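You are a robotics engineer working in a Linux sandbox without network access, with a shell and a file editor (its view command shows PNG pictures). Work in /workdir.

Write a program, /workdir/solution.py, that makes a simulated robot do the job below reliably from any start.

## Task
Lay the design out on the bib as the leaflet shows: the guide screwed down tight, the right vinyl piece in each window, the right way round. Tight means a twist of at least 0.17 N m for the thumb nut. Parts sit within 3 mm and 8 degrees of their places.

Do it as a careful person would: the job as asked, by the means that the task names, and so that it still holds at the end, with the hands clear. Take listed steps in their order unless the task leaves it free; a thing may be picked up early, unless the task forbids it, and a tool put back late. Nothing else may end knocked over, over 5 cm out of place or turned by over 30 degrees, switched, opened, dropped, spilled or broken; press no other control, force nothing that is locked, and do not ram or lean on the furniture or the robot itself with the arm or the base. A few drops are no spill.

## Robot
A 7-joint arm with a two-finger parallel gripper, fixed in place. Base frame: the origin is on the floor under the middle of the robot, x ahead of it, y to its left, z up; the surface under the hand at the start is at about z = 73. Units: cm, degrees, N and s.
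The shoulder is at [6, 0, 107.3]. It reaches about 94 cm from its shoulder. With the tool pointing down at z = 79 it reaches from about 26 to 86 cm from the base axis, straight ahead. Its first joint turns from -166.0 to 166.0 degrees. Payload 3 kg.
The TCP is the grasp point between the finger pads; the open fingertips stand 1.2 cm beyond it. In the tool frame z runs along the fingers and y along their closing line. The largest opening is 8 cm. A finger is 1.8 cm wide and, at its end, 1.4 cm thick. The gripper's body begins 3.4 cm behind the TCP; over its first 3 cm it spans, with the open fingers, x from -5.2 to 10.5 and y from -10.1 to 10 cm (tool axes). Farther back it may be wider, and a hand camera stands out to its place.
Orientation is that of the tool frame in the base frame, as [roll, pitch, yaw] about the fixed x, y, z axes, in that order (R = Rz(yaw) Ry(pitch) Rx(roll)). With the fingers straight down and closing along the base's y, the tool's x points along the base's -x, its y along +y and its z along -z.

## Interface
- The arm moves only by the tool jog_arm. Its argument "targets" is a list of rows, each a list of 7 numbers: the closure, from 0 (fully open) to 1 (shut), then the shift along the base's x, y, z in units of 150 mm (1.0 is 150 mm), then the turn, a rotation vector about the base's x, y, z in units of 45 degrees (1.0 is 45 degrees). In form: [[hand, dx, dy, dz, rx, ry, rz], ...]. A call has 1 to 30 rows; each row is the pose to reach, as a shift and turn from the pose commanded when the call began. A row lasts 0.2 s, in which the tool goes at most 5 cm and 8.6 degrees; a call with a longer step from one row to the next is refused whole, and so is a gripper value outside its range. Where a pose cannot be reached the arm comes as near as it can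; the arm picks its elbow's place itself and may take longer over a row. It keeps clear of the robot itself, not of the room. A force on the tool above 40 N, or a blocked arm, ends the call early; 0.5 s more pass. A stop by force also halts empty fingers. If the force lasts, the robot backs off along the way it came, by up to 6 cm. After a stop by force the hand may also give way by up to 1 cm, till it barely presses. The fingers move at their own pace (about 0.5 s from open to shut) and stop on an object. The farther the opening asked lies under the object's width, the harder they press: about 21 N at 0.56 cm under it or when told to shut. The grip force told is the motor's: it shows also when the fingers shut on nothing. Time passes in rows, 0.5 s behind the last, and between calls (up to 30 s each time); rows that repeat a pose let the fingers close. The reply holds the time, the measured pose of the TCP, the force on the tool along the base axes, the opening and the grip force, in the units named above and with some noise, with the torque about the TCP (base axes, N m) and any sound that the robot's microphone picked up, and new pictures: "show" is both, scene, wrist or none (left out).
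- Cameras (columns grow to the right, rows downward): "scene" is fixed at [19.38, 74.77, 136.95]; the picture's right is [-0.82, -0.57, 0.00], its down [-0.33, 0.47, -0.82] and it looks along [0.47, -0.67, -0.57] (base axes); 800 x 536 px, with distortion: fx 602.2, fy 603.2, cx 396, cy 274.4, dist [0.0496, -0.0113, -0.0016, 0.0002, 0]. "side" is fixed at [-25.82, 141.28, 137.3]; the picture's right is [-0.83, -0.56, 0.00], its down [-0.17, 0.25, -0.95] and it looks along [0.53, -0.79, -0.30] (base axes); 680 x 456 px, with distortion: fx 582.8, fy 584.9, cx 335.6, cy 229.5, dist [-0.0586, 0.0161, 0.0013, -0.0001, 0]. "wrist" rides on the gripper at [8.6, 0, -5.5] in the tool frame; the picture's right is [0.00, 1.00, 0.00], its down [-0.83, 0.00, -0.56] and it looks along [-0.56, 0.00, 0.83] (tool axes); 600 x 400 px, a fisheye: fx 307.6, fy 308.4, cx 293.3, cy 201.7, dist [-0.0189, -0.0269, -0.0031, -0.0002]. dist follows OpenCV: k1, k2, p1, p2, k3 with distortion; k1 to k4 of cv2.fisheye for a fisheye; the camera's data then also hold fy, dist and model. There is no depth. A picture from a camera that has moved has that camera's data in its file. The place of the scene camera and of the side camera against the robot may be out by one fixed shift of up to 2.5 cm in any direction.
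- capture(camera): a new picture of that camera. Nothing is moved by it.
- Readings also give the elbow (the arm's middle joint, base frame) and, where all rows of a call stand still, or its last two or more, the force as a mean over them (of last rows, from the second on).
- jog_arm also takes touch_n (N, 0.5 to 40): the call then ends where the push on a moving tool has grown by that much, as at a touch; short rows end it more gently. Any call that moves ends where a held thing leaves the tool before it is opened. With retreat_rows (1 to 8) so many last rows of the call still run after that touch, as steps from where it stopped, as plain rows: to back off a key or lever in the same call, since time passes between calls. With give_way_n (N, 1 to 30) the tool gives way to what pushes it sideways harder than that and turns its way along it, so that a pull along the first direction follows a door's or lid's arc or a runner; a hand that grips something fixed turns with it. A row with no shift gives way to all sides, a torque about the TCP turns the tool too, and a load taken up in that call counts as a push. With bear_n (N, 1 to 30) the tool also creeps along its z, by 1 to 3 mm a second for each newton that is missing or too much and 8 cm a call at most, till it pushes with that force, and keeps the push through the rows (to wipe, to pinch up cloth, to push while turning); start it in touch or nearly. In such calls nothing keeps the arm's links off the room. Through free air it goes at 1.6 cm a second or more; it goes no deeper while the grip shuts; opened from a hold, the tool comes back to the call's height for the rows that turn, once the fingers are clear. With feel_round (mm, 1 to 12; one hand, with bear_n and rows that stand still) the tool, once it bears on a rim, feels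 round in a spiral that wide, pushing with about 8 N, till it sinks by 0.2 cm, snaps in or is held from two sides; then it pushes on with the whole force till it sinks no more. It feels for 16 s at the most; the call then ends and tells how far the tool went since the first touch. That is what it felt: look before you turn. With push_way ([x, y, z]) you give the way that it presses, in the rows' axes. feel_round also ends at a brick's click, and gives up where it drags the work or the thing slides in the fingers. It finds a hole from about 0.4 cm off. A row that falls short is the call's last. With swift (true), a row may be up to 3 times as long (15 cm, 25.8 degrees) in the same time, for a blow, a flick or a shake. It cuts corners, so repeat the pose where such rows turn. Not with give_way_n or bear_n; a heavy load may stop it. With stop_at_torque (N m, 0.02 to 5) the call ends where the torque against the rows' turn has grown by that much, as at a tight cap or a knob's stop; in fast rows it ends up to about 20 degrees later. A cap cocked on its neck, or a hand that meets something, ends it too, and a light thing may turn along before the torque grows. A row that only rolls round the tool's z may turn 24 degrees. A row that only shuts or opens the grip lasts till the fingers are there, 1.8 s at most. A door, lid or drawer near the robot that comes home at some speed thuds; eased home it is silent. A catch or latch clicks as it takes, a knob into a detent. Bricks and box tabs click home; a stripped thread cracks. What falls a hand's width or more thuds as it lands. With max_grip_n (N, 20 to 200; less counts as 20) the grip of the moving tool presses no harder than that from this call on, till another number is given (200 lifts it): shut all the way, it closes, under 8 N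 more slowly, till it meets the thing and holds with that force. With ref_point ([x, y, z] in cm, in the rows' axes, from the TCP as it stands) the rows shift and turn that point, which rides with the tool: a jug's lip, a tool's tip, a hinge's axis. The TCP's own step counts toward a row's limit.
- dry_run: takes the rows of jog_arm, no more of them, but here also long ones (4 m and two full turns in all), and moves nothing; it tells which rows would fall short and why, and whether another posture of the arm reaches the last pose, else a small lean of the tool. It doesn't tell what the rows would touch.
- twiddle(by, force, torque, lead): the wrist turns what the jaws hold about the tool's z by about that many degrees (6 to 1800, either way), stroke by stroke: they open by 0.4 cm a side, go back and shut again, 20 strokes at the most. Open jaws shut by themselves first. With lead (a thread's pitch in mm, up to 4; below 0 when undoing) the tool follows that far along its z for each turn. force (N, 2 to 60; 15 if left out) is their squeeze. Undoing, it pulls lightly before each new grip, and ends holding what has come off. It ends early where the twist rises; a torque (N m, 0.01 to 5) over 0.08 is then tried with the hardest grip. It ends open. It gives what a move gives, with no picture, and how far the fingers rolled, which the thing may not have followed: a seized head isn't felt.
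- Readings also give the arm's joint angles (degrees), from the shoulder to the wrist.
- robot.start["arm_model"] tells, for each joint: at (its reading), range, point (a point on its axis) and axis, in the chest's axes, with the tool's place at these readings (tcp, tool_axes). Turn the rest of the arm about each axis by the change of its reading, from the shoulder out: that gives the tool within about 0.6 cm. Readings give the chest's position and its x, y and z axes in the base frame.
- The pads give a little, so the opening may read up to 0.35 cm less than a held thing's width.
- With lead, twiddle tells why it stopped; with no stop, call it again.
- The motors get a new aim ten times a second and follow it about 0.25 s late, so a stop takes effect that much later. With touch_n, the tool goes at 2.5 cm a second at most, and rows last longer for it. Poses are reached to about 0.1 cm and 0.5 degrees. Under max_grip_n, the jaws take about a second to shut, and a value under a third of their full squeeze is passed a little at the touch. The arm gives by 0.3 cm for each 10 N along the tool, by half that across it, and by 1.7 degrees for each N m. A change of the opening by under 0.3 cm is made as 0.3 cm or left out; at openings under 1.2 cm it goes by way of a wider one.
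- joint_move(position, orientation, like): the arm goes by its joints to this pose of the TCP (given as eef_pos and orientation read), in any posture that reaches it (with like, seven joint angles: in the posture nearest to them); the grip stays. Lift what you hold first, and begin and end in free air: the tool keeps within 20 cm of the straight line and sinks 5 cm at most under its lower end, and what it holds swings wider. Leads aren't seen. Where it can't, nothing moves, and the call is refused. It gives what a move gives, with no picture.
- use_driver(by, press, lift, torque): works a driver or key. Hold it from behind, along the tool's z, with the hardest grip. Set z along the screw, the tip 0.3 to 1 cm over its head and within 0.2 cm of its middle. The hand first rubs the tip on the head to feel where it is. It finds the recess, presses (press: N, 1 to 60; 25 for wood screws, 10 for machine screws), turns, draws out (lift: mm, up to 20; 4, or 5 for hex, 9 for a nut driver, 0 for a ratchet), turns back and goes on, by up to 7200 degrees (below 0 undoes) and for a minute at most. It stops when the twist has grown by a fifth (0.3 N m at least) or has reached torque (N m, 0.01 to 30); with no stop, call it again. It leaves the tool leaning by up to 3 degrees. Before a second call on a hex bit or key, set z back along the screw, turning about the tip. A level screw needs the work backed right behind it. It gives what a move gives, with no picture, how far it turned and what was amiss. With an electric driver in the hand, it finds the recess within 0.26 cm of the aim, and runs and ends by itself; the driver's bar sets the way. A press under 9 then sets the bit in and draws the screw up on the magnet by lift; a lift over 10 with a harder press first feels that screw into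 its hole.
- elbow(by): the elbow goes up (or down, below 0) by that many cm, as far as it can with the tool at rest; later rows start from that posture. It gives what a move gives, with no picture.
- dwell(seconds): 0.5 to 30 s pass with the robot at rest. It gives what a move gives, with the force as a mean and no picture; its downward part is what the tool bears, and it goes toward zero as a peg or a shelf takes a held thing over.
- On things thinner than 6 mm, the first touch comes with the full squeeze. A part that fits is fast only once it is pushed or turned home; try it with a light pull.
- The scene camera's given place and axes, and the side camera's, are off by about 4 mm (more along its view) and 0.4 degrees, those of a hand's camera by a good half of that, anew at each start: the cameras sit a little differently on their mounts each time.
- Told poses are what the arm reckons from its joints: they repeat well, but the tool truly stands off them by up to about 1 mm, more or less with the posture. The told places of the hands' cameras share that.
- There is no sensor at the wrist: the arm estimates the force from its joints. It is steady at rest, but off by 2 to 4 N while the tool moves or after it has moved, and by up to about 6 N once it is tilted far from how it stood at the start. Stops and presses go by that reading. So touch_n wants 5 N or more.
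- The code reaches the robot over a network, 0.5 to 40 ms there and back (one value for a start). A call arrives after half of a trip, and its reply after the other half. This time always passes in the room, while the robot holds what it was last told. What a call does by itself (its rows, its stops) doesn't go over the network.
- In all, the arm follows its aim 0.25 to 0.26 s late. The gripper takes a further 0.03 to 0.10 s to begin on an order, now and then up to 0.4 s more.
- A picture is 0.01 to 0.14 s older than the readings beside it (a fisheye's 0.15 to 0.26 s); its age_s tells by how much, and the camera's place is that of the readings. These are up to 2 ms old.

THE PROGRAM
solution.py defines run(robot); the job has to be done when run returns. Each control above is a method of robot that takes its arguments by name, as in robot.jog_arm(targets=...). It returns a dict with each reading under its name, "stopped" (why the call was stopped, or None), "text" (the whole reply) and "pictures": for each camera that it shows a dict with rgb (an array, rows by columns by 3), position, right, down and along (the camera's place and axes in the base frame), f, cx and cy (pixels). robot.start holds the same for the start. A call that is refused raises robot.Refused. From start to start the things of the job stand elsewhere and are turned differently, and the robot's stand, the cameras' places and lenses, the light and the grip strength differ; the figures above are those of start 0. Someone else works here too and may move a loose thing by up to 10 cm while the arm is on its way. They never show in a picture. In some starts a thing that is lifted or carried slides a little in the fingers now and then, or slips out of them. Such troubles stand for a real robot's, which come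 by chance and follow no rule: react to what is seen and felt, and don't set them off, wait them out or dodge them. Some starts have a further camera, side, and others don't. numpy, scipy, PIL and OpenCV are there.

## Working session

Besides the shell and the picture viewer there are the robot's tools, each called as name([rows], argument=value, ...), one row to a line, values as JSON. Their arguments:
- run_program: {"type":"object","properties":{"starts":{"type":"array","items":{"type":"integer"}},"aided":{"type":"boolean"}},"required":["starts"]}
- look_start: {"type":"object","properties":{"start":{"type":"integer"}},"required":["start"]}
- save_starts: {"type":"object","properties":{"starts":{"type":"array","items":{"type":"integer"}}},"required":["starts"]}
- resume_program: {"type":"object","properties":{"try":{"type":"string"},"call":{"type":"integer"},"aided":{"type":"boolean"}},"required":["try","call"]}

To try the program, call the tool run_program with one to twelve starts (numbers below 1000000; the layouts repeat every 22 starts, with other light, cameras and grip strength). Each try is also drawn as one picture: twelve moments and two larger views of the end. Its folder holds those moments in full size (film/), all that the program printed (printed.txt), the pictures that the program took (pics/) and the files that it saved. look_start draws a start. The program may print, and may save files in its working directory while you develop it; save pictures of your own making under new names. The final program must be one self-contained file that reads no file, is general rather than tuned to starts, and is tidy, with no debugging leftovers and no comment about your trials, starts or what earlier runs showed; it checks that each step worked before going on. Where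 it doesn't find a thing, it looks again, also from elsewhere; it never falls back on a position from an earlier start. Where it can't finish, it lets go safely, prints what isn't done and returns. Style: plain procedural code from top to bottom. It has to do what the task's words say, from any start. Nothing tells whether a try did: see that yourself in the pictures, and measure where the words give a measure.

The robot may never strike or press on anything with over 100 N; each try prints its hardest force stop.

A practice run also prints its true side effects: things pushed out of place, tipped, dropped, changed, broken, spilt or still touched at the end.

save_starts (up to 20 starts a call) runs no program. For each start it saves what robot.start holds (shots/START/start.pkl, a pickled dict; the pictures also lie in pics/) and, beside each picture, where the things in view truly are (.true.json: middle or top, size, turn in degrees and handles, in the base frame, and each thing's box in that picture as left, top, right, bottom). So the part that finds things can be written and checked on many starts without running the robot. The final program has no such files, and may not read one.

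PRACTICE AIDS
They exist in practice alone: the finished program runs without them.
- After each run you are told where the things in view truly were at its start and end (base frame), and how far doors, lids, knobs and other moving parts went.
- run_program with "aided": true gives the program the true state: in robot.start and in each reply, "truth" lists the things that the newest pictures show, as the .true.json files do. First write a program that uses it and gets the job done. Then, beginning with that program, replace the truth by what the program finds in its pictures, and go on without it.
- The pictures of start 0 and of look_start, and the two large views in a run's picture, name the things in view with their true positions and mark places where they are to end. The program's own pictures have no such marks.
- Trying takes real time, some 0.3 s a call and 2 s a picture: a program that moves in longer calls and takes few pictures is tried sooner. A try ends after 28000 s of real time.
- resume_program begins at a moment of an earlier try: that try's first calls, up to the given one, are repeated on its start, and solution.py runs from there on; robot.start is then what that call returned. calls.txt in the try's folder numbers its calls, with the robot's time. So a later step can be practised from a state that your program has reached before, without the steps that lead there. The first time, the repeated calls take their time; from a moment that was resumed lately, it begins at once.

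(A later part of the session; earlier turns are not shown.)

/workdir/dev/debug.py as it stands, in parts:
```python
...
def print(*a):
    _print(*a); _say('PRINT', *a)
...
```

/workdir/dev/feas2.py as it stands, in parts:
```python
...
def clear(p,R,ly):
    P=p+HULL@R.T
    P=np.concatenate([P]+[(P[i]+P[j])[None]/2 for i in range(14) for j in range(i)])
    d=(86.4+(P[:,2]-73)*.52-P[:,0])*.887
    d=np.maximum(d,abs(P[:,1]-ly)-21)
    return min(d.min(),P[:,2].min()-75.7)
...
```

View /workdir/dev/a.png

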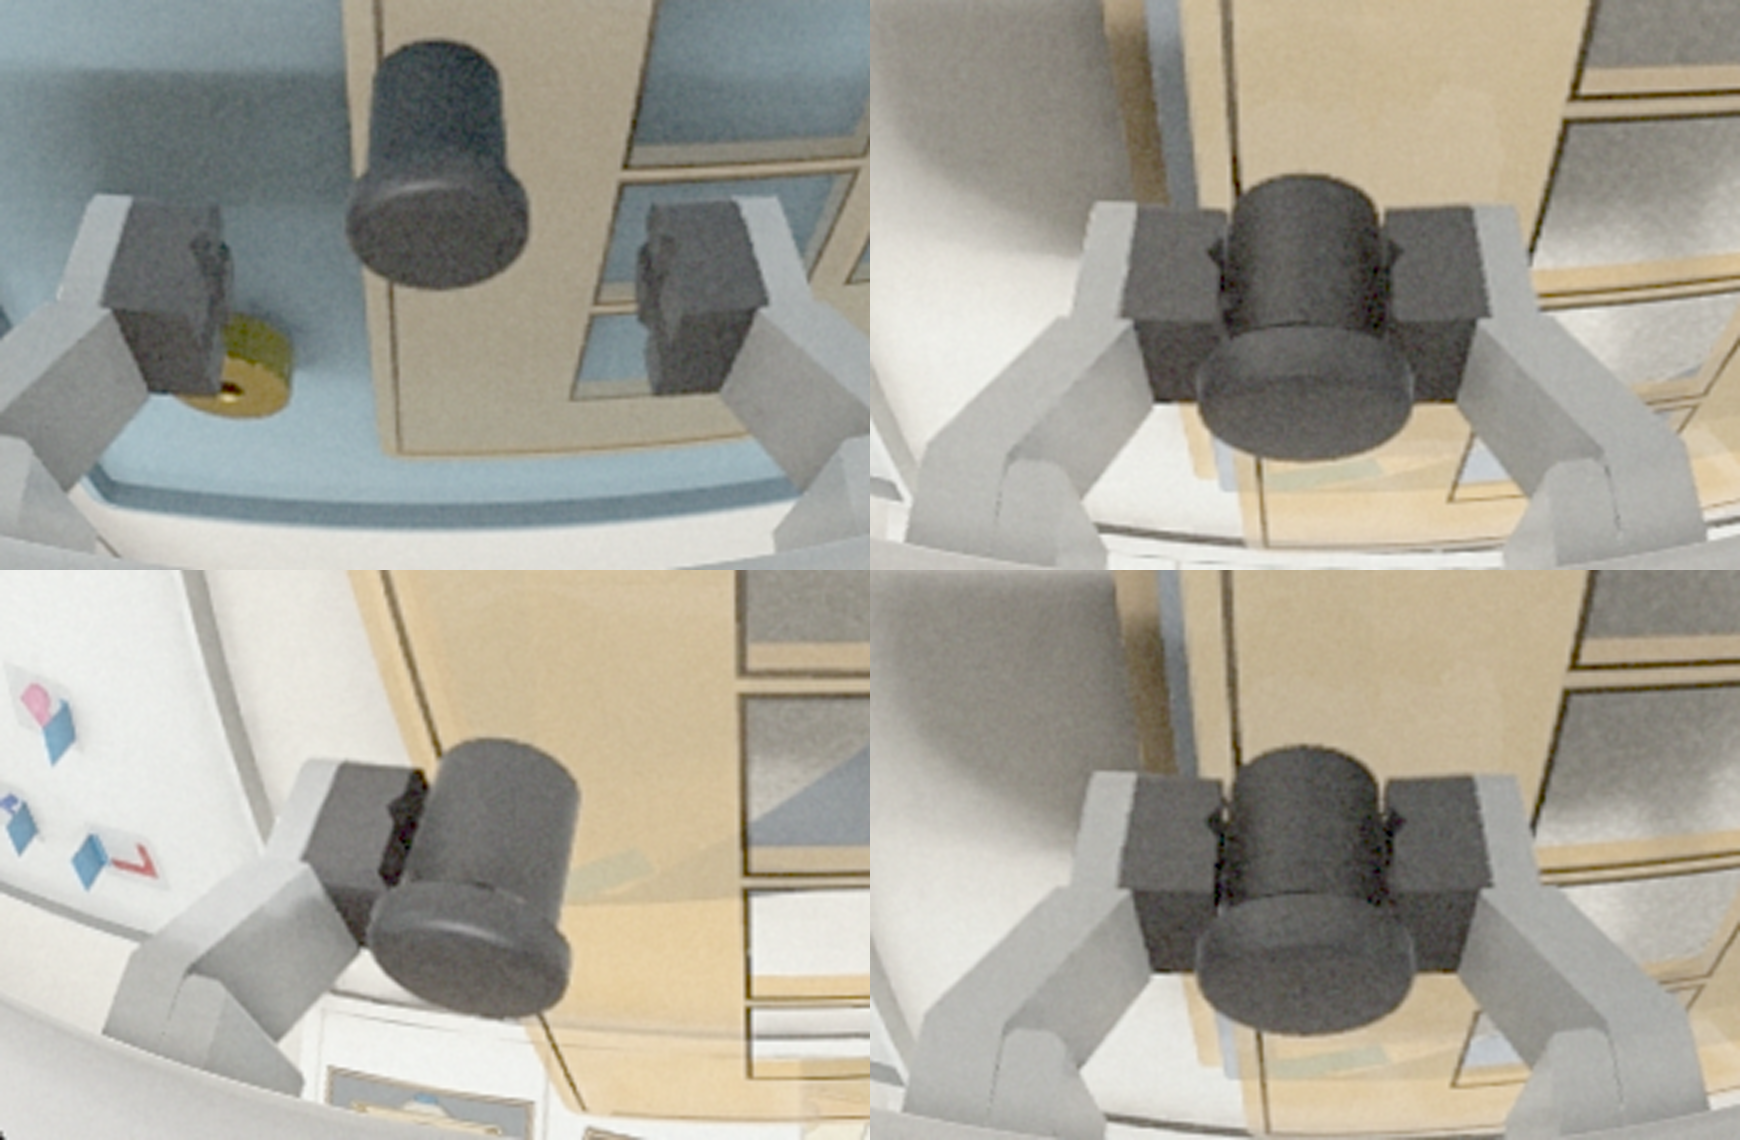

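```bash
cd /workdir && cat > solution.py <<'EOF'
import numpy as np
def guide(r):
    for t in r.get('truth', []):
        if 'placement guide' in str(t.get('name', '')): return t['centre'], t['yaw'], t['tilt']
def run(robot):
    c = 1 - 4.9 / 8
    z = 0
    def go(c, dz, n=3, **o):
        return robot.jog_arm(targets=[[c, 0, 0, dz / 15, 0, 0, 0]] * n, **o)
    print(robot.start['eef_pos'])
    for h in (0, -0.3, -0.2, -0.1, -0.05, 0.0, 0.05, 0.1, 0.15, 0.2, 0.3, 0.45, 0.6, 0.9, 1.2):
        go(c, 1.0); r0 = go(c, h - z - 1.0); z = h
        r1 = go(1, 0, 5)
        r2 = go(1, 1.0, 8, show='wrist')
        r3 = go(1, -1.0, 5)
        r4 = go(c, 0, 2, show='wrist')
        print(h, r0['eef_pos'][2], 'Fz', r0['mean force'][2], r1['mean force'][2], 'w', r1['grip_width'], r2['grip_width'], r4['grip_width'], 'f', r1['finger_force'], guide(r2), guide(r4))
        if r4['grip_width'] < 4:
            for k in range(3):
                go(1, 0, 2); r4 = go(c, 0, 2, show='wrist'); print('   again', r4['grip_width'], guide(r4))
            if r4['grip_width'] < 4: return
EOF
```

```text
(no output)
```

resume_program(try="runs/021_start9", call=77, aided=true)

```text
start 9: the program ran to its end; ended at 275 s after 90 calls; force stops 2, the hardest at 40 N; side effects: bib guide is still touched; picture: runs/023_start9/film.png
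truly, at the start (base frame, cm): pressing jig middle [61.0, 3.1, 75.0], turned -171.0 degrees; vinyl letter middle [49.0, -28.3, 74.0], turned 62.0 degrees; vinyl letter middle [59.9, -19.3, 74.5], turned -160.0 degrees; vinyl heart motif middle [73.1, -25.2, 74.5], turned -11.0 degrees; vinyl letter middle [79.4, -31.3, 74.5], turned -5.0 degrees; vinyl letter middle [80.4, -23.7, 74.5], turned 180.0 degrees; vinyl diamond motif middle [65.8, -28.7, 74.5], turned -13.0 degrees; vinyl letter middle [72.9, -37.8, 74.5], turned 163.0 degrees; vinyl flower motif middle [82.1, -37.3, 74.5], turned -98.0 degrees; placement guide middle [72.9, 44.5, 75.0], turned 178.0 degrees; thumb nut middle [62.4, 22.3, 73.7], turned -173.0 degrees; thumb nut middle [79.4, 33.7, 74.2], turned -170.0 degrees; vinyl star motif middle [59.2, -28.0, 74.5], turned -98.0 degrees; vinyl ring motif middle [66.4, -35.2, 74.5], turned -85.0 degrees; transfer tray middle [70.0, -28.0, 73.6], turned -90.0 degrees
truly, at the end (base frame, cm): pressing jig middle [61.0, 3.1, 75.0], turned -171.0 degrees; vinyl letter middle [49.0, -28.3, 74.0], turned 62.0 degrees; vinyl letter middle [59.9, -19.3, 74.5], turned -160.0 degrees; vinyl heart motif middle [73.1, -25.2, 74.5], turned -11.0 degrees; vinyl letter middle [79.4, -31.3, 74.5], turned -5.0 degrees; vinyl letter middle [80.4, -23.7, 74.5], turned 180.0 degrees; vinyl diamond motif middle [65.8, -28.7, 74.5], turned -13.0 degrees; vinyl letter middle [72.9, -37.8, 74.5], turned 163.0 degrees; vinyl flower motif middle [82.1, -37.3, 74.5], turned -98.0 degrees; placement guide middle [72.7, 42.8, 76.4], turned 178.0 degrees; thumb nut middle [62.4, 22.3, 73.7], turned -173.0 degrees; thumb nut middle [79.3, 33.4, 74.2], turned -166.0 degrees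; guide tray middle [73.1, 42.9, 73.6], turned -93.0 degrees; bib design leaflet middle [96.5, 4.5, 86.3], turned -90.0 degrees
[72.7, 37.74, 75.35]
0 75.37 Fz -0.85 -0.78 w 1.75 1.76 4.86 f 37.9 ([72.9, 44.4, 76.1], 178.0, 1) ([72.8, 42.8, 75.1], 178.0, 1)
-0.3 75.35 Fz 2.97 4.21 w 1.76 1.76 4.86 f 37.9 ([72.8, 44.4, 75.8], 178.0, 1) ([72.8, 42.8, 75.1], 178.0, 0)
-0.2 75.33 Fz 2.07 4.64 w 1.76 1.76 4.86 f 37.9 ([72.9, 44.4, 75.9], 178.0, 1) ([72.8, 42.8, 75.1], 178.0, 0)
-0.1 75.33 Fz -0.44 1.96 w 1.76 1.76 4.86 f 37.6 ([72.8, 44.4, 76.0], 178.0, 1) ([72.7, 42.8, 75.1], 178.0, 1)
-0.05 75.37 Fz -2.17 -0.81 w 1.76 1.76 4.88 f 38.2 ([72.8, 44.3, 76.2], 178.0, 0) ([72.7, 42.8, 75.2], 178.0, 1)
0.0 75.44 Fz -2.52 -1.5 w 1.76 1.76 4.88 f 37.8 ([72.8, 44.3, 76.2], 178.0, 1) ([72.8, 42.8, 75.1], 178.0, 0)
0.05 75.49 Fz -2.96 -1.48 w 1.76 1.76 4.88 f 38.2 ([72.8, 44.3, 76.2], 178.0, 0) ([72.7, 42.8, 75.2], 178.0, 1)
0.1 75.53 Fz -1.81 -0.26 w 1.76 1.76 4.88 f 37.7 ([72.8, 44.3, 76.3], 178.0, 0) ([72.7, 42.8, 75.3], 178.0, 0)
0.15 75.56 Fz -3.01 -1.8 w 1.76 1.76 4.88 f 37.8 ([72.8, 44.3, 76.3], 178.0, 0) ([72.7, 42.8, 75.3], 178.0, 1)
0.2 75.62 Fz -1.93 -0.49 w 1.76 1.76 4.88 f 37.7 ([72.8, 44.4, 76.5], 178.0, 1) ([72.7, 42.8, 75.3], 178.0, 0)
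0.3 75.74 Fz -1.93 -0.72 w 1.76 1.76 4.88 f 37.7 ([72.8, 44.3, 76.5], 178.0, 1) ([72.8, 42.8, 75.4], 178.0, 1)
0.45 75.83 Fz -1.76 -0.12 w 1.76 1.76 4.88 f 37.9 ([72.8, 44.3, 76.7], 178.0, 0) ([72.7, 42.8, 75.6], 178.0, 0)
0.6 76.04 Fz -1.8 -0.83 w 1.76 1.76 4.88 f 37.7 ([72.8, 44.4, 76.8], 178.0, 1) ([72.7, 42.8, 75.7], 178.0, 1)
0.9 76.33 Fz -2.21 -0.91 w 1.76 1.76 4.88 f 37.7 ([72.8, 44.3, 77.1], 178.0, 1) ([72.7, 42.8, 76.1], 178.0, 0)
1.2 76.62 Fz -1.72 -0.03 w 1.76 1.76 4.88 f 37.9 ([72.8, 44.3, 77.4], 178.0, 1) ([72.7, 42.8, 76.4], 178.0, 1)
```

```bash
cd /workdir && cat > solution.py <<'EOF'
import numpy as np
def guide(r):
    for t in r.get('truth', []):
        if 'placement guide' in str(t.get('name', '')): return t['centre'], t['yaw'], t['tilt']
def run(robot):
    c = 1 - 4.9 / 8
    z = 0
    def go(c, dz, n=3, **o):
        return robot.jog_arm(targets=[[c, 0, 0, dz / 15, 0, 0, 0]] * n, **o)
    print(robot.start['eef_pos'])
    for h in (2.0, 1.6, 1.3, 1.0, 0.8, 0.6, 0.45, 0.3, 0.2, -0.3, -0.2, -0.15, -0.1, 0.1, 0.05, -0.05, 0):
        go(c, 1.0); r0 = go(c, h - z - 1.0); z = h
        r1 = go(1, 0, 5)
        r2 = go(1, 1.0, 8, show='wrist')
        r3 = go(1, -1.0, 5)
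        r4 = go(c, 0, 2, show='wrist')
        print(h, r0['eef_pos'][2], 'Fz', r0['mean force'][2], r1['mean force'][2], 'w', r1['grip_width'], r2['grip_width'], r4['grip_width'], 'f', r1['finger_force'], guide(r2), guide(r4))
        if r4['grip_width'] < 4 or abs(guide(r4)[0][1] - guide(r2)[0][1]) > 1: return
EOF
```

```text
(no output)
```

resume_program(try="runs/021_start9", call=77, aided=true)

```text
start 9: the program ran to its end; ended at 292 s after 102 calls; force stops 1, the hardest at 40 N; side effects: none; picture: runs/024_start9/film.png
truly, at the start (base frame, cm): pressing jig middle [61.0, 3.1, 75.0], turned -171.0 degrees; vinyl letter middle [49.0, -28.3, 74.0], turned 62.0 degrees; vinyl letter middle [59.9, -19.3, 74.5], turned -160.0 degrees; vinyl heart motif middle [73.1, -25.2, 74.5], turned -11.0 degrees; vinyl letter middle [79.4, -31.3, 74.5], turned -5.0 degrees; vinyl letter middle [80.4, -23.7, 74.5], turned 180.0 degrees; vinyl diamond motif middle [65.8, -28.7, 74.5], turned -13.0 degrees; vinyl letter middle [72.9, -37.8, 74.5], turned 163.0 degrees; vinyl flower motif middle [82.1, -37.3, 74.5], turned -98.0 degrees; placement guide middle [72.9, 44.5, 75.0], turned 178.0 degrees; thumb nut middle [62.4, 22.3, 73.7], turned -173.0 degrees; thumb nut middle [79.4, 33.7, 74.2], turned -170.0 degrees; vinyl star motif middle [59.2, -28.0, 74.5], turned -98.0 degrees; vinyl ring motif middle [66.4, -35.2, 74.5], turned -85.0 degrees; transfer tray middle [70.0, -28.0, 73.6], turned -90.0 degrees
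truly, at the end (base frame, cm): pressing jig middle [61.0, 3.1, 75.0], turned -171.0 degrees; vinyl letter middle [49.0, -28.3, 74.0], turned 62.0 degrees; vinyl letter middle [59.9, -19.3, 74.5], turned -160.0 degrees; vinyl heart motif middle [73.1, -25.2, 74.5], turned -11.0 degrees; vinyl letter middle [79.4, -31.3, 74.5], turned -5.0 degrees; vinyl letter middle [80.4, -23.7, 74.5], turned 180.0 degrees; vinyl diamond motif middle [65.8, -28.7, 74.5], turned -13.0 degrees; vinyl letter middle [72.9, -37.8, 74.5], turned 163.0 degrees; vinyl flower motif middle [82.1, -37.3, 74.5], turned -98.0 degrees; placement guide middle [72.8, 44.4, 75.0], turned 179.0 degrees; thumb nut middle [62.4, 22.3, 73.7], turned -173.0 degrees; thumb nut middle [79.4, 33.7, 74.2], turned -170.0 degrees; guide tray middle [72.8, 41.4, 73.6], turned -92.0 degrees; bib design leaflet middle [96.5, 4.5, 86.3], turned -90.0 degrees
[72.7, 37.74, 75.35]
2.0 77.34 Fz -0.8 -0.99 w 2.05 2.05 4.84 f 37.8 ([72.9, 44.5, 76.0], 178.0, 0) ([72.9, 44.4, 75.0], 178.0, 0)
1.6 76.96 Fz -0.64 -0.32 w 2.07 2.07 4.88 f 37.8 ([72.9, 44.4, 76.0], 178.0, 0) ([72.9, 44.5, 75.0], 178.0, 0)
1.3 76.64 Fz -0.43 -0.17 w 2.07 2.07 4.88 f 37.8 ([72.9, 44.4, 76.0], 178.0, 0) ([72.9, 44.4, 75.0], 178.0, 0)
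1.0 76.35 Fz -0.03 0.39 w 2.07 2.07 4.88 f 38.1 ([72.9, 44.4, 76.0], 178.0, 0) ([72.9, 44.4, 75.0], 178.0, 0)
0.8 76.13 Fz -0.31 -0.05 w 2.09 2.09 4.88 f 37.8 ([72.9, 44.5, 76.0], 178.0, 0) ([73.0, 44.4, 75.0], 178.0, 0)
0.6 75.91 Fz -0.15 0.09 w 2.07 2.07 4.88 f 37.4 ([72.9, 44.5, 76.1], 178.0, 0) ([72.9, 44.5, 75.0], 178.0, 0)
0.45 75.8 Fz 0.49 0.64 w 2.07 2.07 4.88 f 38.2 ([73.0, 44.5, 76.0], 178.0, 0) ([73.0, 44.5, 75.0], 178.0, 0)
0.3 75.66 Fz -0.55 -0.11 w 2.14 2.14 4.95 f 38.2 ([72.9, 44.5, 76.0], 178.0, 0) ([72.9, 44.4, 75.0], 178.0, 0)
0.2 75.52 Fz 0.04 0.11 w 1.8 1.8 4.9 f 37.6 ([72.9, 44.4, 76.2], 178.0, 1) ([72.9, 44.4, 75.0], 178.0, 0)
-0.3 75.11 Fz -0.37 0.84 w 1.76 1.8 4.9 f 37.7 ([72.9, 44.5, 75.9], 178.0, 0) ([72.9, 44.5, 75.0], 178.0, 0)
-0.2 75.27 Fz 0.08 0.11 w 1.8 1.8 4.9 f 37.7 ([72.8, 44.4, 76.0], 178.0, 0) ([72.8, 44.4, 75.0], 178.0, 0)
-0.15 75.25 Fz -0.31 -0.27 w 1.8 1.8 4.9 f 38.1 ([72.8, 44.4, 76.1], 178.0, 0) ([72.8, 44.4, 75.0], 178.0, 0)
-0.1 75.29 Fz -0.63 -0.23 w 1.8 1.8 4.9 f 37.9 ([72.9, 44.4, 76.0], 178.0, 0) ([72.8, 44.4, 75.0], 178.0, 0)
0.1 75.57 Fz -0.68 -0.8 w 1.8 1.8 4.9 f 38.0 ([72.8, 44.4, 76.2], 179.0, 1) ([72.8, 44.4, 75.0], 179.0, 0)
0.05 75.47 Fz -1.09 -0.95 w 1.76 1.8 4.9 f 38.2 ([72.7, 44.4, 76.2], 179.0, 0) ([72.8, 44.4, 75.0], 179.0, 0)
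-0.05 75.39 Fz -0.55 -0.61 w 1.8 1.8 4.9 f 38.0 ([72.8, 44.4, 76.1], 179.0, 0) ([72.8, 44.4, 75.0], 179.0, 0)
0 75.43 Fz -1.07 -0.97 w 1.8 1.8 4.9 f 38.2 ([72.7, 44.4, 76.1], 179.0, 1) ([72.8, 44.4, 75.0], 179.0, 0)
```

```bash
cd /workdir && cat > solution.py <<'EOF'
import numpy as np
def tr(r):
    return [(t['centre'], t['yaw']) for t in r.get('truth', []) if t.get('name', '') in ('placement guide', 'pressing jig')]
def run(robot):
    c = 1 - 4.7 / 8
    def go(tag, c, d=(0, 0, 0), rz=0, n=4, **o):
        rows = [[c, *(np.array(d) / 15 * min(1, (k + 1) / n)), 0, 0, rz / 45 * min(1, (k + 1) / n)] for k in range(n + (2 if n > 1 else 0))]
        r = robot.jog_arm(targets=rows, show='wrist', **o)
        print(tag, r['clock'], r['eef_pos'], r['orientation'][2], 'F', r['ft_force'], 'Mz', r['moment'][2], 'w', r['grip_width'], 'f', r['finger_force'], r['stopped'], tr(r))
        return r['grip_width'] > 4
    go('open', c, n=1)
    for tag, d, rz in (('turn', (0, 0, 0), 10), ('back', (0, 0, 0), -20), ('back', (0, 0, 0), 10), ('y+', (0, 0.3, 0), 0), ('y-', (0, -0.6, 0), 0), ('y+', (0, 0.3, 0), 0), ('x+', (0.3, 0, 0), 0), ('x-', (-0.6, 0, 0), 0), ('x+', (0.3, 0, 0), 0)):
        if go(tag, c, d, rz): break
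EOF
```

```text
(no output)
```

resume_program(try="runs/021_start9", call=90, aided=true)

```text
start 9: the program ran to its end; ended at 173 s after 2 calls; force stops 0; side effects: bib guide is still touched; picture: runs/025_start9/film.png
truly, at the start (base frame, cm): pressing jig middle [61.0, 3.1, 75.0], turned -171.0 degrees; vinyl letter middle [49.0, -28.3, 74.0], turned 62.0 degrees; vinyl letter middle [59.9, -19.3, 74.5], turned -160.0 degrees; vinyl heart motif middle [73.1, -25.2, 74.5], turned -11.0 degrees; vinyl letter middle [79.4, -31.3, 74.5], turned -5.0 degrees; vinyl letter middle [80.4, -23.7, 74.5], turned 180.0 degrees; vinyl diamond motif middle [65.8, -28.7, 74.5], turned -13.0 degrees; vinyl letter middle [72.9, -37.8, 74.5], turned 163.0 degrees; vinyl flower motif middle [82.1, -37.3, 74.5], turned -98.0 degrees; placement guide middle [72.9, 44.5, 75.0], turned 178.0 degrees; thumb nut middle [62.4, 22.3, 73.7], turned -173.0 degrees; thumb nut middle [79.4, 33.7, 74.2], turned -170.0 degrees; vinyl star motif middle [59.2, -28.0, 74.5], turned -98.0 degrees; vinyl ring motif middle [66.4, -35.2, 74.5], turned -85.0 degrees; transfer tray middle [70.0, -28.0, 73.6], turned -90.0 degrees
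truly, at the end (base frame, cm): pressing jig middle [60.5, 1.8, 75.0], turned -165.0 degrees; vinyl letter middle [49.0, -28.3, 74.0], turned 62.0 degrees; vinyl letter middle [59.9, -19.3, 74.5], turned -160.0 degrees; vinyl heart motif middle [73.1, -25.2, 74.5], turned -11.0 degrees; vinyl letter middle [79.4, -31.3, 74.5], turned -5.0 degrees; vinyl letter middle [80.4, -23.7, 74.5], turned 180.0 degrees; vinyl diamond motif middle [65.8, -28.7, 74.5], turned -13.0 degrees; vinyl letter middle [72.9, -37.8, 74.5], turned 163.0 degrees; vinyl flower motif middle [82.1, -37.3, 74.5], turned -98.0 degrees; placement guide middle [60.8, 0.5, 77.1], turned -164.0 degrees; thumb nut middle [62.4, 22.3, 73.7], turned -173.0 degrees; thumb nut middle [79.4, 33.7, 74.2], turned -170.0 degrees; vinyl star motif middle [59.2, -28.0, 74.5], turned -98.0 degrees; transfer tray middle [70.0, -28.0, 73.6], turned -90.0 degrees; vinyl ring motif middle [66.4, -35.2, 74.5], turned -85.0 degrees; bib design leaflet middle [96.5, 4.5, 86.3], turned -90.0 degrees
open 171.0 [62.16, -4.92, 77.26] -171.5 F [-2.2, -1.6, -1.2] Mz -0.18 w 1.76 f 0.0 None [([61.0, 3.1, 75.0], -171.0), ([61.2, 1.7, 76.9], -172.0)]
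turn 172.7 [62.25, -4.61, 77.3] -163.8 F [1.5, 6.0, -2.0] Mz -1.48 w 4.57 f 0.0 None [([60.5, 1.8, 75.0], -165.0), ([60.8, 0.5, 77.1], -164.0)]
```

```bash
cd /workdir && cat > solution.py <<'EOF'
import numpy as np
def guide(r):
    for t in r.get('truth', []):
        if 'placement guide' in str(t.get('name', '')): return t['centre'], t['yaw'], t['tilt'], t['foot_top_z']
def run(robot):
    c = 1 - 4.9 / 8
    z = 0
    def go(c, dz, n=3, **o):
        return robot.jog_arm(targets=[[c, 0, 0, dz / 15, 0, 0, 0]] * n, **o)
    go(c, 1.0); z = 1.0
    robot.jog_arm(targets=[[c, 0, 0, 0, 0, 0, k * 7.5 / 45] for k in range(1, 13)])
    for h in (1.6, 1.3, 1.0, 0.8, 0.6, 0.45):
        go(c, 1.0); r0 = go(c, h - z - 1.0); z = h
        r1 = go(1, 0, 5)
        r2 = go(1, 3.0, 8, show='wrist')
        r5 = robot.jog_arm(targets=[[1, -x / 15, 0, 0, 0, 0, 0] for x in (1, 3, 6, 9, 11, 12, 12, 11, 9, 6, 3, 1, 0, 0)])
        robot.dwell(seconds=10)
        r5 = go(1, 0, 2, show='wrist')
        r3 = go(1, -3.0, 5)
        r4 = go(c, 0, 2, show='wrist')
        print(h, r0['eef_pos'][2], 'w', r1['grip_width'], r2['grip_width'], r5['grip_width'], r4['grip_width'], guide(r2), guide(r5), guide(r4))
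        if r4['grip_width'] < 4: return
EOF
```

```text
(no output)
```

resume_program(try="runs/021_start9", call=77, aided=true)

```text
start 9: the program ran to its end; ended at 290 s after 56 calls; force stops 0; side effects: none; picture: runs/026_start9/film.png
truly, at the start (base frame, cm): pressing jig middle [61.0, 3.1, 75.0], turned -171.0 degrees; vinyl letter middle [49.0, -28.3, 74.0], turned 62.0 degrees; vinyl letter middle [59.9, -19.3, 74.5], turned -160.0 degrees; vinyl heart motif middle [73.1, -25.2, 74.5], turned -11.0 degrees; vinyl letter middle [79.4, -31.3, 74.5], turned -5.0 degrees; vinyl letter middle [80.4, -23.7, 74.5], turned 180.0 degrees; vinyl diamond motif middle [65.8, -28.7, 74.5], turned -13.0 degrees; vinyl letter middle [72.9, -37.8, 74.5], turned 163.0 degrees; vinyl flower motif middle [82.1, -37.3, 74.5], turned -98.0 degrees; placement guide middle [72.9, 44.5, 75.0], turned 178.0 degrees; thumb nut middle [62.4, 22.3, 73.7], turned -173.0 degrees; thumb nut middle [79.4, 33.7, 74.2], turned -170.0 degrees; vinyl star motif middle [59.2, -28.0, 74.5], turned -98.0 degrees; vinyl ring motif middle [66.4, -35.2, 74.5], turned -85.0 degrees; transfer tray middle [70.0, -28.0, 73.6], turned -90.0 degrees
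truly, at the end (base frame, cm): pressing jig middle [61.0, 3.1, 75.0], turned -171.0 degrees; vinyl letter middle [49.0, -28.3, 74.0], turned 62.0 degrees; vinyl letter middle [59.9, -19.3, 74.5], turned -160.0 degrees; vinyl heart motif middle [73.1, -25.2, 74.5], turned -11.0 degrees; vinyl letter middle [79.4, -31.3, 74.5], turned -5.0 degrees; vinyl letter middle [80.4, -23.7, 74.5], turned 180.0 degrees; vinyl diamond motif middle [65.8, -28.7, 74.5], turned -13.0 degrees; vinyl letter middle [72.9, -37.8, 74.5], turned 163.0 degrees; vinyl flower motif middle [82.1, -37.3, 74.5], turned -98.0 degrees; placement guide middle [72.8, 46.5, 75.0], turned -179.0 degrees; thumb nut middle [62.4, 22.3, 73.7], turned -173.0 degrees; thumb nut middle [75.9, 35.3, 74.2], turned -176.0 degrees; guide tray middle [69.1, 43.8, 73.6], turned -90.0 degrees; bib design leaflet middle [96.5, 4.5, 86.3], turned -90.0 degrees
1.6 76.91 w 2.07 2.07 2.07 4.86 ([72.9, 44.1, 76.7], 178.0, 12, [73.5, 79.9]) ([72.9, 44.2, 76.7], 178.0, 12, [73.5, 79.9]) ([72.8, 46.1, 75.0], -179.0, 0, [73.5, 76.6])
1.3 76.63 w 0.0 0.0 0.0 4.84 ([72.8, 46.5, 75.0], -179.0, 0, [73.5, 76.6]) ([72.8, 46.5, 75.0], -179.0, 0, [73.5, 76.6]) ([72.8, 46.5, 75.0], -179.0, 0, [73.5, 76.6])
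1.0 76.38 w 0.0 0.0 0.0 4.84 ([72.8, 46.5, 75.0], -179.0, 0, [73.5, 76.6]) ([72.8, 46.5, 75.0], -179.0, 0, [73.5, 76.6]) ([72.8, 46.5, 75.0], -179.0, 0, [73.5, 76.6])
0.8 76.16 w 0.0 0.0 0.0 4.9 ([72.8, 46.5, 75.0], -179.0, 0, [73.5, 76.6]) ([72.8, 46.5, 75.0], -179.0, 0, [73.5, 76.6]) ([72.8, 46.5, 75.0], -179.0, 0, [73.5, 76.6])
0.6 76.1 w 0.0 0.0 0.0 4.93 ([72.8, 46.5, 75.0], -179.0, 0, [73.5, 76.6]) ([72.8, 46.5, 75.0], -179.0, 0, [73.5, 76.6]) ([72.8, 46.5, 75.0], -179.0, 0, [73.5, 76.6])
0.45 75.75 w 0.0 0.0 0.0 4.9 ([72.8, 46.5, 75.0], -179.0, 0, [73.5, 76.6]) ([72.8, 46.5, 75.0], -179.0, 0, [73.5, 76.6]) ([72.8, 46.5, 75.0], -179.0, 0, [73.5, 76.6])
```

```bash
cd /workdir && sed -n 172,180p runs/021_start9/calls.txt; cat > solution.py <<'EOF'
import numpy as np
def run(robot):
    rng = np.random.default_rng(1)
    c = 1 - 3.0 / 8
    at = np.zeros(4)
    def go(c, to, n=3, **o):
        d = np.array(to) - at
        k = int(max(1, np.ceil(abs(d[3]) / 8)))
        r = robot.jog_arm(targets=[[c, *(d[:3] / 15 * min(1, j / k)), 0, 0, d[3] / 45 * min(1, j / k)] for j in range(1, k + n)], **o)
        at[:] = to
        return r
    print(robot.start['eef_pos'], robot.start['orientation'], robot.start['grip_width'])
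    r = go(c, at.copy(), 2); print(r['grip_width'])
    z0 = robot.start['eef_pos'][2]
    for lo, hi in ((-0.2, -0.05), (0.05, 0.25)):
      for k in range(50):
        p = np.array([*rng.normal(0, 0.03, 2), rng.uniform(lo, hi), rng.uniform(-60, 60)])
        go(c, p + (0, 0, 0.3, 0), 1); r0 = go(c, p, 3)
        r1 = go(1, p, 2)
        r2 = go(1, p + (0, 0, 0.6, 0), 4)
        r3 = go(1, p, 3)
        r4 = go(c, p, 1)
        print('%.2f %.0f z %.2f F %.1f w %.2f %.2f %.2f' % (p[2], p[3], r0['eef_pos'][2], r0['mean force'][2], r1['grip_width'], r2['grip_width'], r4['grip_width']), end='; ')
        if r4['grip_width'] < 2.5: return
EOF
```

```text
172 321.9 s jog_arm
173 321.9 s capture
174 323.5 s jog_arm
175 328.0 s jog_arm
176 329.8 s jog_arm
177 334.5 s jog_arm
178 336.2 s jog_arm
179 337.9 s jog_arm
180 339.7 s jog_arm
```

resume_program(try="runs/021_start9", call=175, aided=true)

```text
start 9: the program ran to its end; ended at 1060 s after 601 calls; force stops 0; side effects: none; picture: runs/027_start9/film.png
truly, at the start (base frame, cm): pressing jig middle [61.0, 3.1, 75.0], turned -171.0 degrees; vinyl letter middle [49.0, -28.3, 74.0], turned 62.0 degrees; vinyl letter middle [59.9, -19.3, 74.5], turned -160.0 degrees; vinyl heart motif middle [73.1, -25.2, 74.5], turned -11.0 degrees; vinyl letter middle [79.4, -31.3, 74.5], turned -5.0 degrees; vinyl letter middle [80.4, -23.7, 74.5], turned 180.0 degrees; vinyl diamond motif middle [65.8, -28.7, 74.5], turned -13.0 degrees; vinyl letter middle [72.9, -37.8, 74.5], turned 163.0 degrees; vinyl flower motif middle [82.1, -37.3, 74.5], turned -98.0 degrees; placement guide middle [72.9, 44.5, 75.0], turned 178.0 degrees; thumb nut middle [62.4, 22.3, 73.7], turned -173.0 degrees; thumb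 nut middle [79.4, 33.7, 74.2], turned -170.0 degrees; vinyl star motif middle [59.2, -28.0, 74.5], turned -98.0 degrees; vinyl ring motif middle [66.4, -35.2, 74.5], turned -85.0 degrees; transfer tray middle [70.0, -28.0, 73.6], turned -90.0 degrees
truly, at the end (base frame, cm): pressing jig middle [61.0, 3.1, 75.0], turned -171.0 degrees; vinyl letter middle [49.0, -28.3, 74.0], turned 62.0 degrees; vinyl letter middle [59.9, -19.3, 74.5], turned -160.0 degrees; vinyl heart motif middle [73.1, -25.2, 74.5], turned -11.0 degrees; vinyl letter middle [79.4, -31.3, 74.5], turned -5.0 degrees; vinyl letter middle [80.4, -23.7, 74.5], turned 180.0 degrees; vinyl diamond motif middle [65.8, -28.7, 74.5], turned -14.0 degrees; vinyl letter middle [72.9, -37.8, 74.5], turned 163.0 degrees; vinyl flower motif middle [82.1, -37.3, 74.5], turned -98.0 degrees; placement guide middle [61.2, 1.7, 76.9], turned -172.0 degrees; thumb nut middle [62.4, 22.3, 73.7], turned -173.0 degrees; thumb nut middle [79.4, 33.7, 74.2], turned -170.0 degrees; vinyl star motif middle [59.2, -28.0, 74.5], turned -98.0 degrees; transfer tray middle [70.0, -28.0, 73.6], turned -90.0 degrees; vinyl ring motif middle [66.4, -35.2, 74.5], turned -85.0 degrees; bib design leaflet middle [96.5, 4.5, 86.3], turned -90.0 degrees
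0.05 15 z 77.20 F -0.4 w 1.80 1.80 3.01; -0.15 -13 z 77.08 F -0.4 w 1.78 1.78 2.99; -0.05 31 z 77.23 F -0.8 w 1.78 1.78 2.99; -0.14 -14 z 77.08 F -0.6 w 1.80 1.80 3.01; -0.13 57 z 77.08 F 0.7 w 1.80 1.80 3.01; -0.13 -35 z 77.12 F -0.2 w 1.80 1.80 3.01; -0.15 60 z 77.06 F -0.2 w 1.78 1.78 2.99; -0.11 37 z 77.15 F -0.2 w 1.80 1.80 3.01; -0.09 -57 z 77.17 F 0.5 w 1.80 1.80 3.01; -0.13 -45 z 77.14 F 0.1 w 1.78 1.78 2.99; -0.14 35 z 77.08 F 0.1 w 1.80 1.80 3.01; 0.20 12 z 77.42 F 0.8 w 1.78 1.78 2.99; 0.10 -51 z 77.32 F 0.7 w 1.80 1.80 3.01; 0.20 4 z 77.46 F 0.7 w 2.20 2.20 2.99; 0.09 21 z 77.33 F 0.5 w 1.80 1.80 3.01; 0.24 -41 z 77.50 F 0.3 w 2.16 2.16 2.95; 0.19 -27 z 77.39 F 1.6 w 1.78 1.78 2.99; 0.08 -37 z 77.36 F -0.0 w 1.80 1.80 3.01; 0.24 54 z 77.47 F 0.3 w 2.18 2.18 2.99; 0.22 53 z 77.49 F -0.7 w 2.18 2.18 2.95; 0.12 -49 z 77.34 F 1.4 w 1.78 1.78 2.99; 0.10 -25 z 77.36 F -0.3 w 1.78 1.78 2.99; 0.18 13 z 77.46 F -1.1 w 1.78 1.78 2.99; 0.19 -41 z 77.43 F -0.4 w 1.78 1.78 2.99; 0.07 -34 z 77.28 F 1.2 w 1.80 1.80 3.01; 0.23 -22 z 77.49 F -0.8 w 2.16 2.16 2.95; 0.06 -49 z 77.31 F 0.8 w 1.78 1.78 2.99; 0.12 -44 z 77.37 F 0.3 w 1.78 1.78 2.99; 0.22 -10 z 77.47 F -0.1 w 2.16 2.16 2.95; 0.17 -46 z 77.44 F -0.4 w 2.16 2.16 2.95; 0.07 16 z 77.34 F 0.6 w 1.80 1.80 3.01; 0.21 34 z 77.43 F 0.7 w 1.80 1.80 3.01; 0.19 -40 z 77.42 F 0.9 w 1.78 1.78 2.99; 0.24 17 z 77.47 F 0.5 w 2.18 2.18 2.97; 0.20 -52 z 77.45 F 0.6 w 1.80 1.80 3.01; 0.16 7 z 77.37 F 0.9 w 1.78 1.78 2.99; 0.17 56 z 77.45 F -1.1 w 1.80 1.80 3.01; 0.06 -14 z 77.36 F 0.0 w 1.78 1.78 2.99; 0.10 -12 z 77.37 F -0.4 w 1.78 1.78 2.99; 0.17 -52 z 77.45 F -0.7 w 1.80 1.80 3.01; 0.08 58 z 77.34 F -0.8 w 1.78 1.78 2.99; 0.06 17 z 77.34 F 0.1 w 1.80 1.80 3.01; 0.07 -27 z 77.31 F 0.9 w 1.78 1.78 2.99; 0.10 -26 z 77.35 F 0.9 w 1.78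 1.78 2.99; 0.08 37 z 77.34 F 1.4 w 1.80 1.80 3.01; 0.18 -36 z 77.43 F 0.4 w 1.80 1.80 3.01; 0.15 -3 z 77.36 F 1.5 w 1.80 1.80 3.01; 0.21 -27 z 77.48 F 0.8 w 2.14 2.14 3.04; 0.11 -39 z 77.37 F 0.0 w 1.80 1.80 3.01; 0.17 -0 z 77.41 F 0.3 w 1.80 1.80 3.01; 0.06 39 z 77.29 F 0.5 w 1.80 1.80 3.01; 0.18 -41 z 77.45 F 0.4 w 2.20 2.18 2.99; 0.18 -14 z 77.47 F 0.8 w 2.18 2.18 2.99; 0.12 5 z 77.35 F 1.1 w 1.78 1.78 2.99; 0.24 23 z 77.49 F 1.6 w 2.14 2.14 2.95; 0.24 37 z 77.47 F 0.7 w 2.18 2.18 2.97; 0.15 -14 z 77.45 F 0.8 w 1.78 1.78 2.99; 0.07 -3 z 77.34 F 0.5 w 1.80 1.80 3.01; 0.25 -11 z 77.50 F -0.4 w 2.14 2.14 3.04; 0.14 -27 z 77.44 F 0.4 w 1.78 1.78 2.99; 0.24 18 z 77.49 F 0.1 w 2.18 2.18 2.97;
```

```bash
cd /workdir && cat > solution.py <<'EOF'
import numpy as np
def guide(r):
    for t in r.get('truth', []):
        if 'placement guide' in str(t.get('name', '')): return t['centre']
def run(robot):
    rng = np.random.default_rng(2)
    c = 1 - 4.9 / 8
    at = np.zeros(4)
    stops = []
    def go(c, to, n=3, **o):
        d = np.array(to) - at
        k = int(max(1, np.ceil(abs(d[3]) / 8)))
        r = robot.jog_arm(targets=[[c, *(d[:3] / 15 * min(1, j / k)), 0, 0, d[3] / 45 * min(1, j / k)] for j in range(1, k + n)], **o)
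        at[:] = to
        if r['stopped']:
            stops.append((round(c, 2), r['stopped'][:40])); at[:3] = np.array(r['eef_pos']) - robot.start['eef_pos']
        return r
    for lo, hi, two in ((-0.22, -0.12, True), (-0.05, 0.1, True), (-0.22, -0.12, False), (-0.05, 0.1, False)):
      ws = []; stops.clear()
      for k in range(30):
        p = np.array([*rng.normal(0, 0.05, 2), rng.uniform(lo, hi), rng.uniform(-3, 3)])
        go(c, p + (0, 0, 0.3, 0), 1); r0 = go(c, p, 3)
        if two: go(1 - 2.6 / 8, p, 1)
        r1 = go(1, p, 2)
        r2 = go(1, p + (0, 0, 0.8, 0), 4)
        r3 = go(1, p, 3)
        r4 = go(c, p, 1, **({'show': 'wrist'} if k % 3 == 2 else {}))
        ws.append('%d/%d' % (round(r1['grip_width'] * 100) - 100, round(r2['grip_width'] * 100) - 100))
        if k % 3 == 2 and abs(guide(r4)[1] - 44.5) > 1:
            print(lo, hi, two, ' '.join(ws), stops, 'STUCK', guide(r4)); return
      print(lo, hi, two, ' '.join(ws), stops)
EOF
```

```text
(no output)
```

resume_program(try="runs/021_start9", call=77, aided=true)

```text
start 9: the program ran to its end; ended at 472 s after 315 calls; force stops 0; side effects: bib guide is still touched; picture: runs/028_start9/film.png
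truly, at the start (base frame, cm): pressing jig middle [61.0, 3.1, 75.0], turned -171.0 degrees; vinyl letter middle [49.0, -28.3, 74.0], turned 62.0 degrees; vinyl letter middle [59.9, -19.3, 74.5], turned -160.0 degrees; vinyl heart motif middle [73.1, -25.2, 74.5], turned -11.0 degrees; vinyl letter middle [79.4, -31.3, 74.5], turned -5.0 degrees; vinyl letter middle [80.4, -23.7, 74.5], turned 180.0 degrees; vinyl diamond motif middle [65.8, -28.7, 74.5], turned -13.0 degrees; vinyl letter middle [72.9, -37.8, 74.5], turned 163.0 degrees; vinyl flower motif middle [82.1, -37.3, 74.5], turned -98.0 degrees; placement guide middle [72.9, 44.5, 75.0], turned 178.0 degrees; thumb nut middle [62.4, 22.3, 73.7], turned -173.0 degrees; thumb nut middle [79.4, 33.7, 74.2], turned -170.0 degrees; vinyl star motif middle [59.2, -28.0, 74.5], turned -98.0 degrees; vinyl ring motif middle [66.4, -35.2, 74.5], turned -85.0 degrees; transfer tray middle [70.0, -28.0, 73.6], turned -90.0 degrees
truly, at the end (base frame, cm): pressing jig middle [61.0, 3.1, 75.0], turned -171.0 degrees; vinyl letter middle [49.0, -28.3, 74.0], turned 62.0 degrees; vinyl letter middle [59.9, -19.3, 74.5], turned -160.0 degrees; vinyl heart motif middle [73.1, -25.2, 74.5], turned -11.0 degrees; vinyl letter middle [79.4, -31.3, 74.5], turned -5.0 degrees; vinyl letter middle [80.4, -23.7, 74.5], turned 180.0 degrees; vinyl diamond motif middle [65.8, -28.7, 74.5], turned -13.0 degrees; vinyl letter middle [72.9, -37.8, 74.5], turned 163.0 degrees; vinyl flower motif middle [82.1, -37.3, 74.5], turned -98.0 degrees; placement guide middle [72.4, 46.0, 75.0], turned 180.0 degrees; thumb nut middle [62.4, 22.3, 73.7], turned -173.0 degrees; thumb nut middle [79.4, 33.8, 74.2], turned -170.0 degrees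; guide tray middle [72.9, 41.6, 73.6], turned -92.0 degrees; bib design leaflet middle [96.5, 4.5, 86.3], turned -90.0 degrees
-0.22 -0.12 True 76/80 80/80 80/80 80/80 80/80 80/80 80/80 80/80 80/80 80/80 80/80 80/80 80/80 80/80 80/80 80/80 80/80 80/80 80/80 80/80 80/80 80/80 80/80 80/80 80/80 80/80 80/80 80/80 80/80 80/80 []
-0.05 0.1 True 80/80 76/80 80/80 80/80 80/80 76/80 80/80 80/80 80/80 76/80 80/80 80/80 80/80 80/80 78/78 [] STUCK [72.4, 46.0, 75.0]
```

```bash
cd /workdir && sed -i 's/for lo, hi, two in .*/for lo, hi, two in ((-0.25, -0.12, False), (-0.25, -0.12, False), (-0.25, -0.12, False), (-0.25, -0.12, False), (-0.25, -0.12, False), (-0.12, -0.05, False), (-0.05, 0.1, False), (-0.05, 0.1, False)):/; s/default_rng(2)/default_rng(3)/; s/k % 3 == 2/k % 6 == 5/g' solution.py && sed -i "s/print(lo, hi, two, ' '.join(ws), stops)/print(lo, hi, two, {w: ws.count(w) for w in ws}, stops)/" solution.py
```

```text
(no output)
```

resume_program(try="runs/021_start9", call=77, aided=true)

```text
start 9: the program ran to its end; ended at 806 s after 612 calls; force stops 0; side effects: none; picture: runs/029_start9/film.png
truly, at the start (base frame, cm): pressing jig middle [61.0, 3.1, 75.0], turned -171.0 degrees; vinyl letter middle [49.0, -28.3, 74.0], turned 62.0 degrees; vinyl letter middle [59.9, -19.3, 74.5], turned -160.0 degrees; vinyl heart motif middle [73.1, -25.2, 74.5], turned -11.0 degrees; vinyl letter middle [79.4, -31.3, 74.5], turned -5.0 degrees; vinyl letter middle [80.4, -23.7, 74.5], turned 180.0 degrees; vinyl diamond motif middle [65.8, -28.7, 74.5], turned -13.0 degrees; vinyl letter middle [72.9, -37.8, 74.5], turned 163.0 degrees; vinyl flower motif middle [82.1, -37.3, 74.5], turned -98.0 degrees; placement guide middle [72.9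, 44.5, 75.0], turned 178.0 degrees; thumb nut middle [62.4, 22.3, 73.7], turned -173.0 degrees; thumb nut middle [79.4, 33.7, 74.2], turned -170.0 degrees; vinyl star motif middle [59.2, -28.0, 74.5], turned -98.0 degrees; vinyl ring motif middle [66.4, -35.2, 74.5], turned -85.0 degrees; transfer tray middle [70.0, -28.0, 73.6], turned -90.0 degrees
truly, at the end (base frame, cm): pressing jig middle [61.0, 3.1, 75.0], turned -171.0 degrees; vinyl letter middle [49.0, -28.3, 74.0], turned 62.0 degrees; vinyl letter middle [59.9, -19.3, 74.5], turned -160.0 degrees; vinyl heart motif middle [73.1, -25.2, 74.5], turned -11.0 degrees; vinyl letter middle [79.4, -31.3, 74.5], turned -5.0 degrees; vinyl letter middle [80.4, -23.7, 74.5], turned 180.0 degrees; vinyl diamond motif middle [65.8, -28.7, 74.5], turned -13.0 degrees; vinyl letter middle [72.9, -37.8, 74.5], turned 163.0 degrees; vinyl flower motif middle [82.1, -37.3, 74.5], turned -98.0 degrees; placement guide middle [71.2, 45.9, 75.0], turned 176.0 degrees; thumb nut middle [62.4, 22.3, 73.7], turned -173.0 degrees; thumb nut middle [79.4, 33.7, 74.2], turned -170.0 degrees; guide tray middle [72.8, 41.5, 73.6], turned -92.0 degrees; bib design leaflet middle [96.5, 4.5, 86.3], turned -90.0 degrees
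-0.25 -0.12 False {'76/80': 2, '80/80': 24, '78/78': 4} []
-0.25 -0.12 False {'78/78': 3, '76/76': 13, '75/76': 2, '75/75': 10, '73/73': 1, '69/69': 1} []
-0.25 -0.12 False {'73/73': 1, '67/67': 2, '69/69': 1, '66/66': 1, '57/44': 1, '-100/-100': 24} [(1, 'stopped in row 3: the held thing left th')]
-0.25 -0.12 False -100/-100 -100/-100 -100/-100 -100/-100 -100/-100 -100/-100 -100/-100 -100/-100 -100/-100 -100/-100 -100/-100 -100/-100 [] STUCK [71.2, 45.9, 75.0]
```

```bash
cd /workdir && cat > solution.py <<'EOF'
import numpy as np
def guide(r):
    for t in r.get('truth', []):
        if 'placement guide' in str(t.get('name', '')):
            a = np.radians(t['yaw']); return np.array(t['centre'][:2]) + 6.7 * np.array([-np.sin(a), np.cos(a)])
def run(robot):
    rng = np.random.default_rng(4)
    c = 1 - 4.9 / 8
    at = np.zeros(4)
    stops = []
    def go(c, to, n=3, **o):
        d = np.array(to) - at
        k = int(max(1, np.ceil(abs(d[3]) / 8)))
        r = robot.jog_arm(targets=[[c, *(d[:3] / 15 * min(1, j / k)), 0, 0, d[3] / 45 * min(1, j / k)] for j in range(1, k + n)], **o)
        at[:] = to
        if r['stopped']:
            stops.append((round(c, 2), r['stopped'][:40])); at[:3] = np.array(r['eef_pos']) - robot.start['eef_pos']
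        return r
    g0 = g = guide(go(c, at.copy(), 1, show='wrist'))
    for lo, hi in ((-0.25, -0.12),) * 5 + ((-0.12, -0.05),) + ((-0.05, 0.1),) * 3:
      ws = []; stops.clear()
      for k in range(30):
        p = np.array([*(g - g0 + rng.normal(0, 0.05, 2)), rng.uniform(lo, hi), rng.uniform(-3, 3)])
        go(c, p + (0, 0, 0.3, 0), 1); r0 = go(c, p, 3)
        r1 = go(1, p, 2)
        r2 = go(1, p + (0, 0, 0.8, 0), 4)
        r3 = go(1, p, 3)
        r4 = go(c, p, 1, **({'show': 'wrist'} if k % 6 == 5 else {}))
        ws.append('%d/%d' % (round(r1['grip_width'] * 100) - 100, round(r2['grip_width'] * 100) - 100))
        if k % 6 == 5:
            if abs(guide(r4) - g)[1] > 1:
                print(lo, hi, ' '.join(ws), stops, 'STUCK', guide(r4) - g); return
            g = guide(r4)
      print(lo, hi, {w: ws.count(w) for w in ws}, stops, g - g0)
EOF
```

```text
(no output)
```

resume_program(try="runs/021_start9", call=77, aided=true)

```text
start 9: the program ran to its end; ended at 1460 s after 1225 calls; force stops 1, the hardest at 40 N; side effects: bib guide is still touched; picture: runs/030_start9/film.png
truly, at the start (base frame, cm): pressing jig middle [61.0, 3.1, 75.0], turned -171.0 degrees; vinyl letter middle [49.0, -28.3, 74.0], turned 62.0 degrees; vinyl letter middle [59.9, -19.3, 74.5], turned -160.0 degrees; vinyl heart motif middle [73.1, -25.2, 74.5], turned -11.0 degrees; vinyl letter middle [79.4, -31.3, 74.5], turned -5.0 degrees; vinyl letter middle [80.4, -23.7, 74.5], turned 180.0 degrees; vinyl diamond motif middle [65.8, -28.7, 74.5], turned -13.0 degrees; vinyl letter middle [72.9, -37.8, 74.5], turned 163.0 degrees; vinyl flower motif middle [82.1, -37.3, 74.5], turned -98.0 degrees; placement guide middle [72.9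, 44.5, 75.0], turned 178.0 degrees; thumb nut middle [62.4, 22.3, 73.7], turned -173.0 degrees; thumb nut middle [79.4, 33.7, 74.2], turned -170.0 degrees; vinyl star motif middle [59.2, -28.0, 74.5], turned -98.0 degrees; vinyl ring motif middle [66.4, -35.2, 74.5], turned -85.0 degrees; transfer tray middle [70.0, -28.0, 73.6], turned -90.0 degrees
truly, at the end (base frame, cm): pressing jig middle [61.0, 3.1, 75.0], turned -171.0 degrees; vinyl letter middle [49.0, -28.3, 74.0], turned 62.0 degrees; vinyl letter middle [59.9, -19.3, 74.5], turned -160.0 degrees; vinyl heart motif middle [73.1, -25.2, 74.5], turned -11.0 degrees; vinyl letter middle [79.4, -31.3, 74.5], turned -5.0 degrees; vinyl letter middle [80.4, -23.7, 74.5], turned 180.0 degrees; vinyl diamond motif middle [65.8, -28.7, 74.5], turned -13.0 degrees; vinyl letter middle [72.9, -37.8, 74.5], turned 163.0 degrees; vinyl flower motif middle [82.1, -37.3, 74.5], turned -98.0 degrees; placement guide middle [70.2, 41.6, 75.2], turned -169.0 degrees; thumb nut middle [62.4, 22.3, 73.7], turned -173.0 degrees; thumb nut middle [79.3, 33.9, 74.2], turned -170.0 degrees; guide tray middle [72.7, 41.7, 73.6], turned -91.0 degrees; bib design leaflet middle [96.5, 4.5, 86.3], turned -90.0 degrees
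-0.25 -0.12 {'76/80': 2, '80/80': 28} [] [ 0.05075775 -0.30306102]
-0.25 -0.12 {'80/80': 14, '76/80': 3, '78/78': 11, '76/78': 2} [(1, 'stopped in row 3: the force on the tool ')] [-0.21552247 -0.29489934]
-0.25 -0.12 {'78/78': 23, '80/80': 4, '76/78': 3} [] [-0.4822299   0.22141406]
-0.25 -0.12 {'78/78': 28, '76/78': 2} [] [-0.8337136   0.06112248]
-0.25 -0.12 {'78/78': 30} [] [-1.1337136  -0.23887752]
-0.12 -0.05 {'78/78': 30} [] [-1.11806246 -0.82159334]
-0.05 0.1 78/78 76/78 78/78 78/78 78/78 78/78 76/78 78/78 78/78 78/78 78/78 78/78 78/78 78/78 78/78 76/78 78/78 76/78 75/75 75/75 75/75 75/75 75/75 75/75 [] STUCK [-0.05403951 -1.74210607]
```

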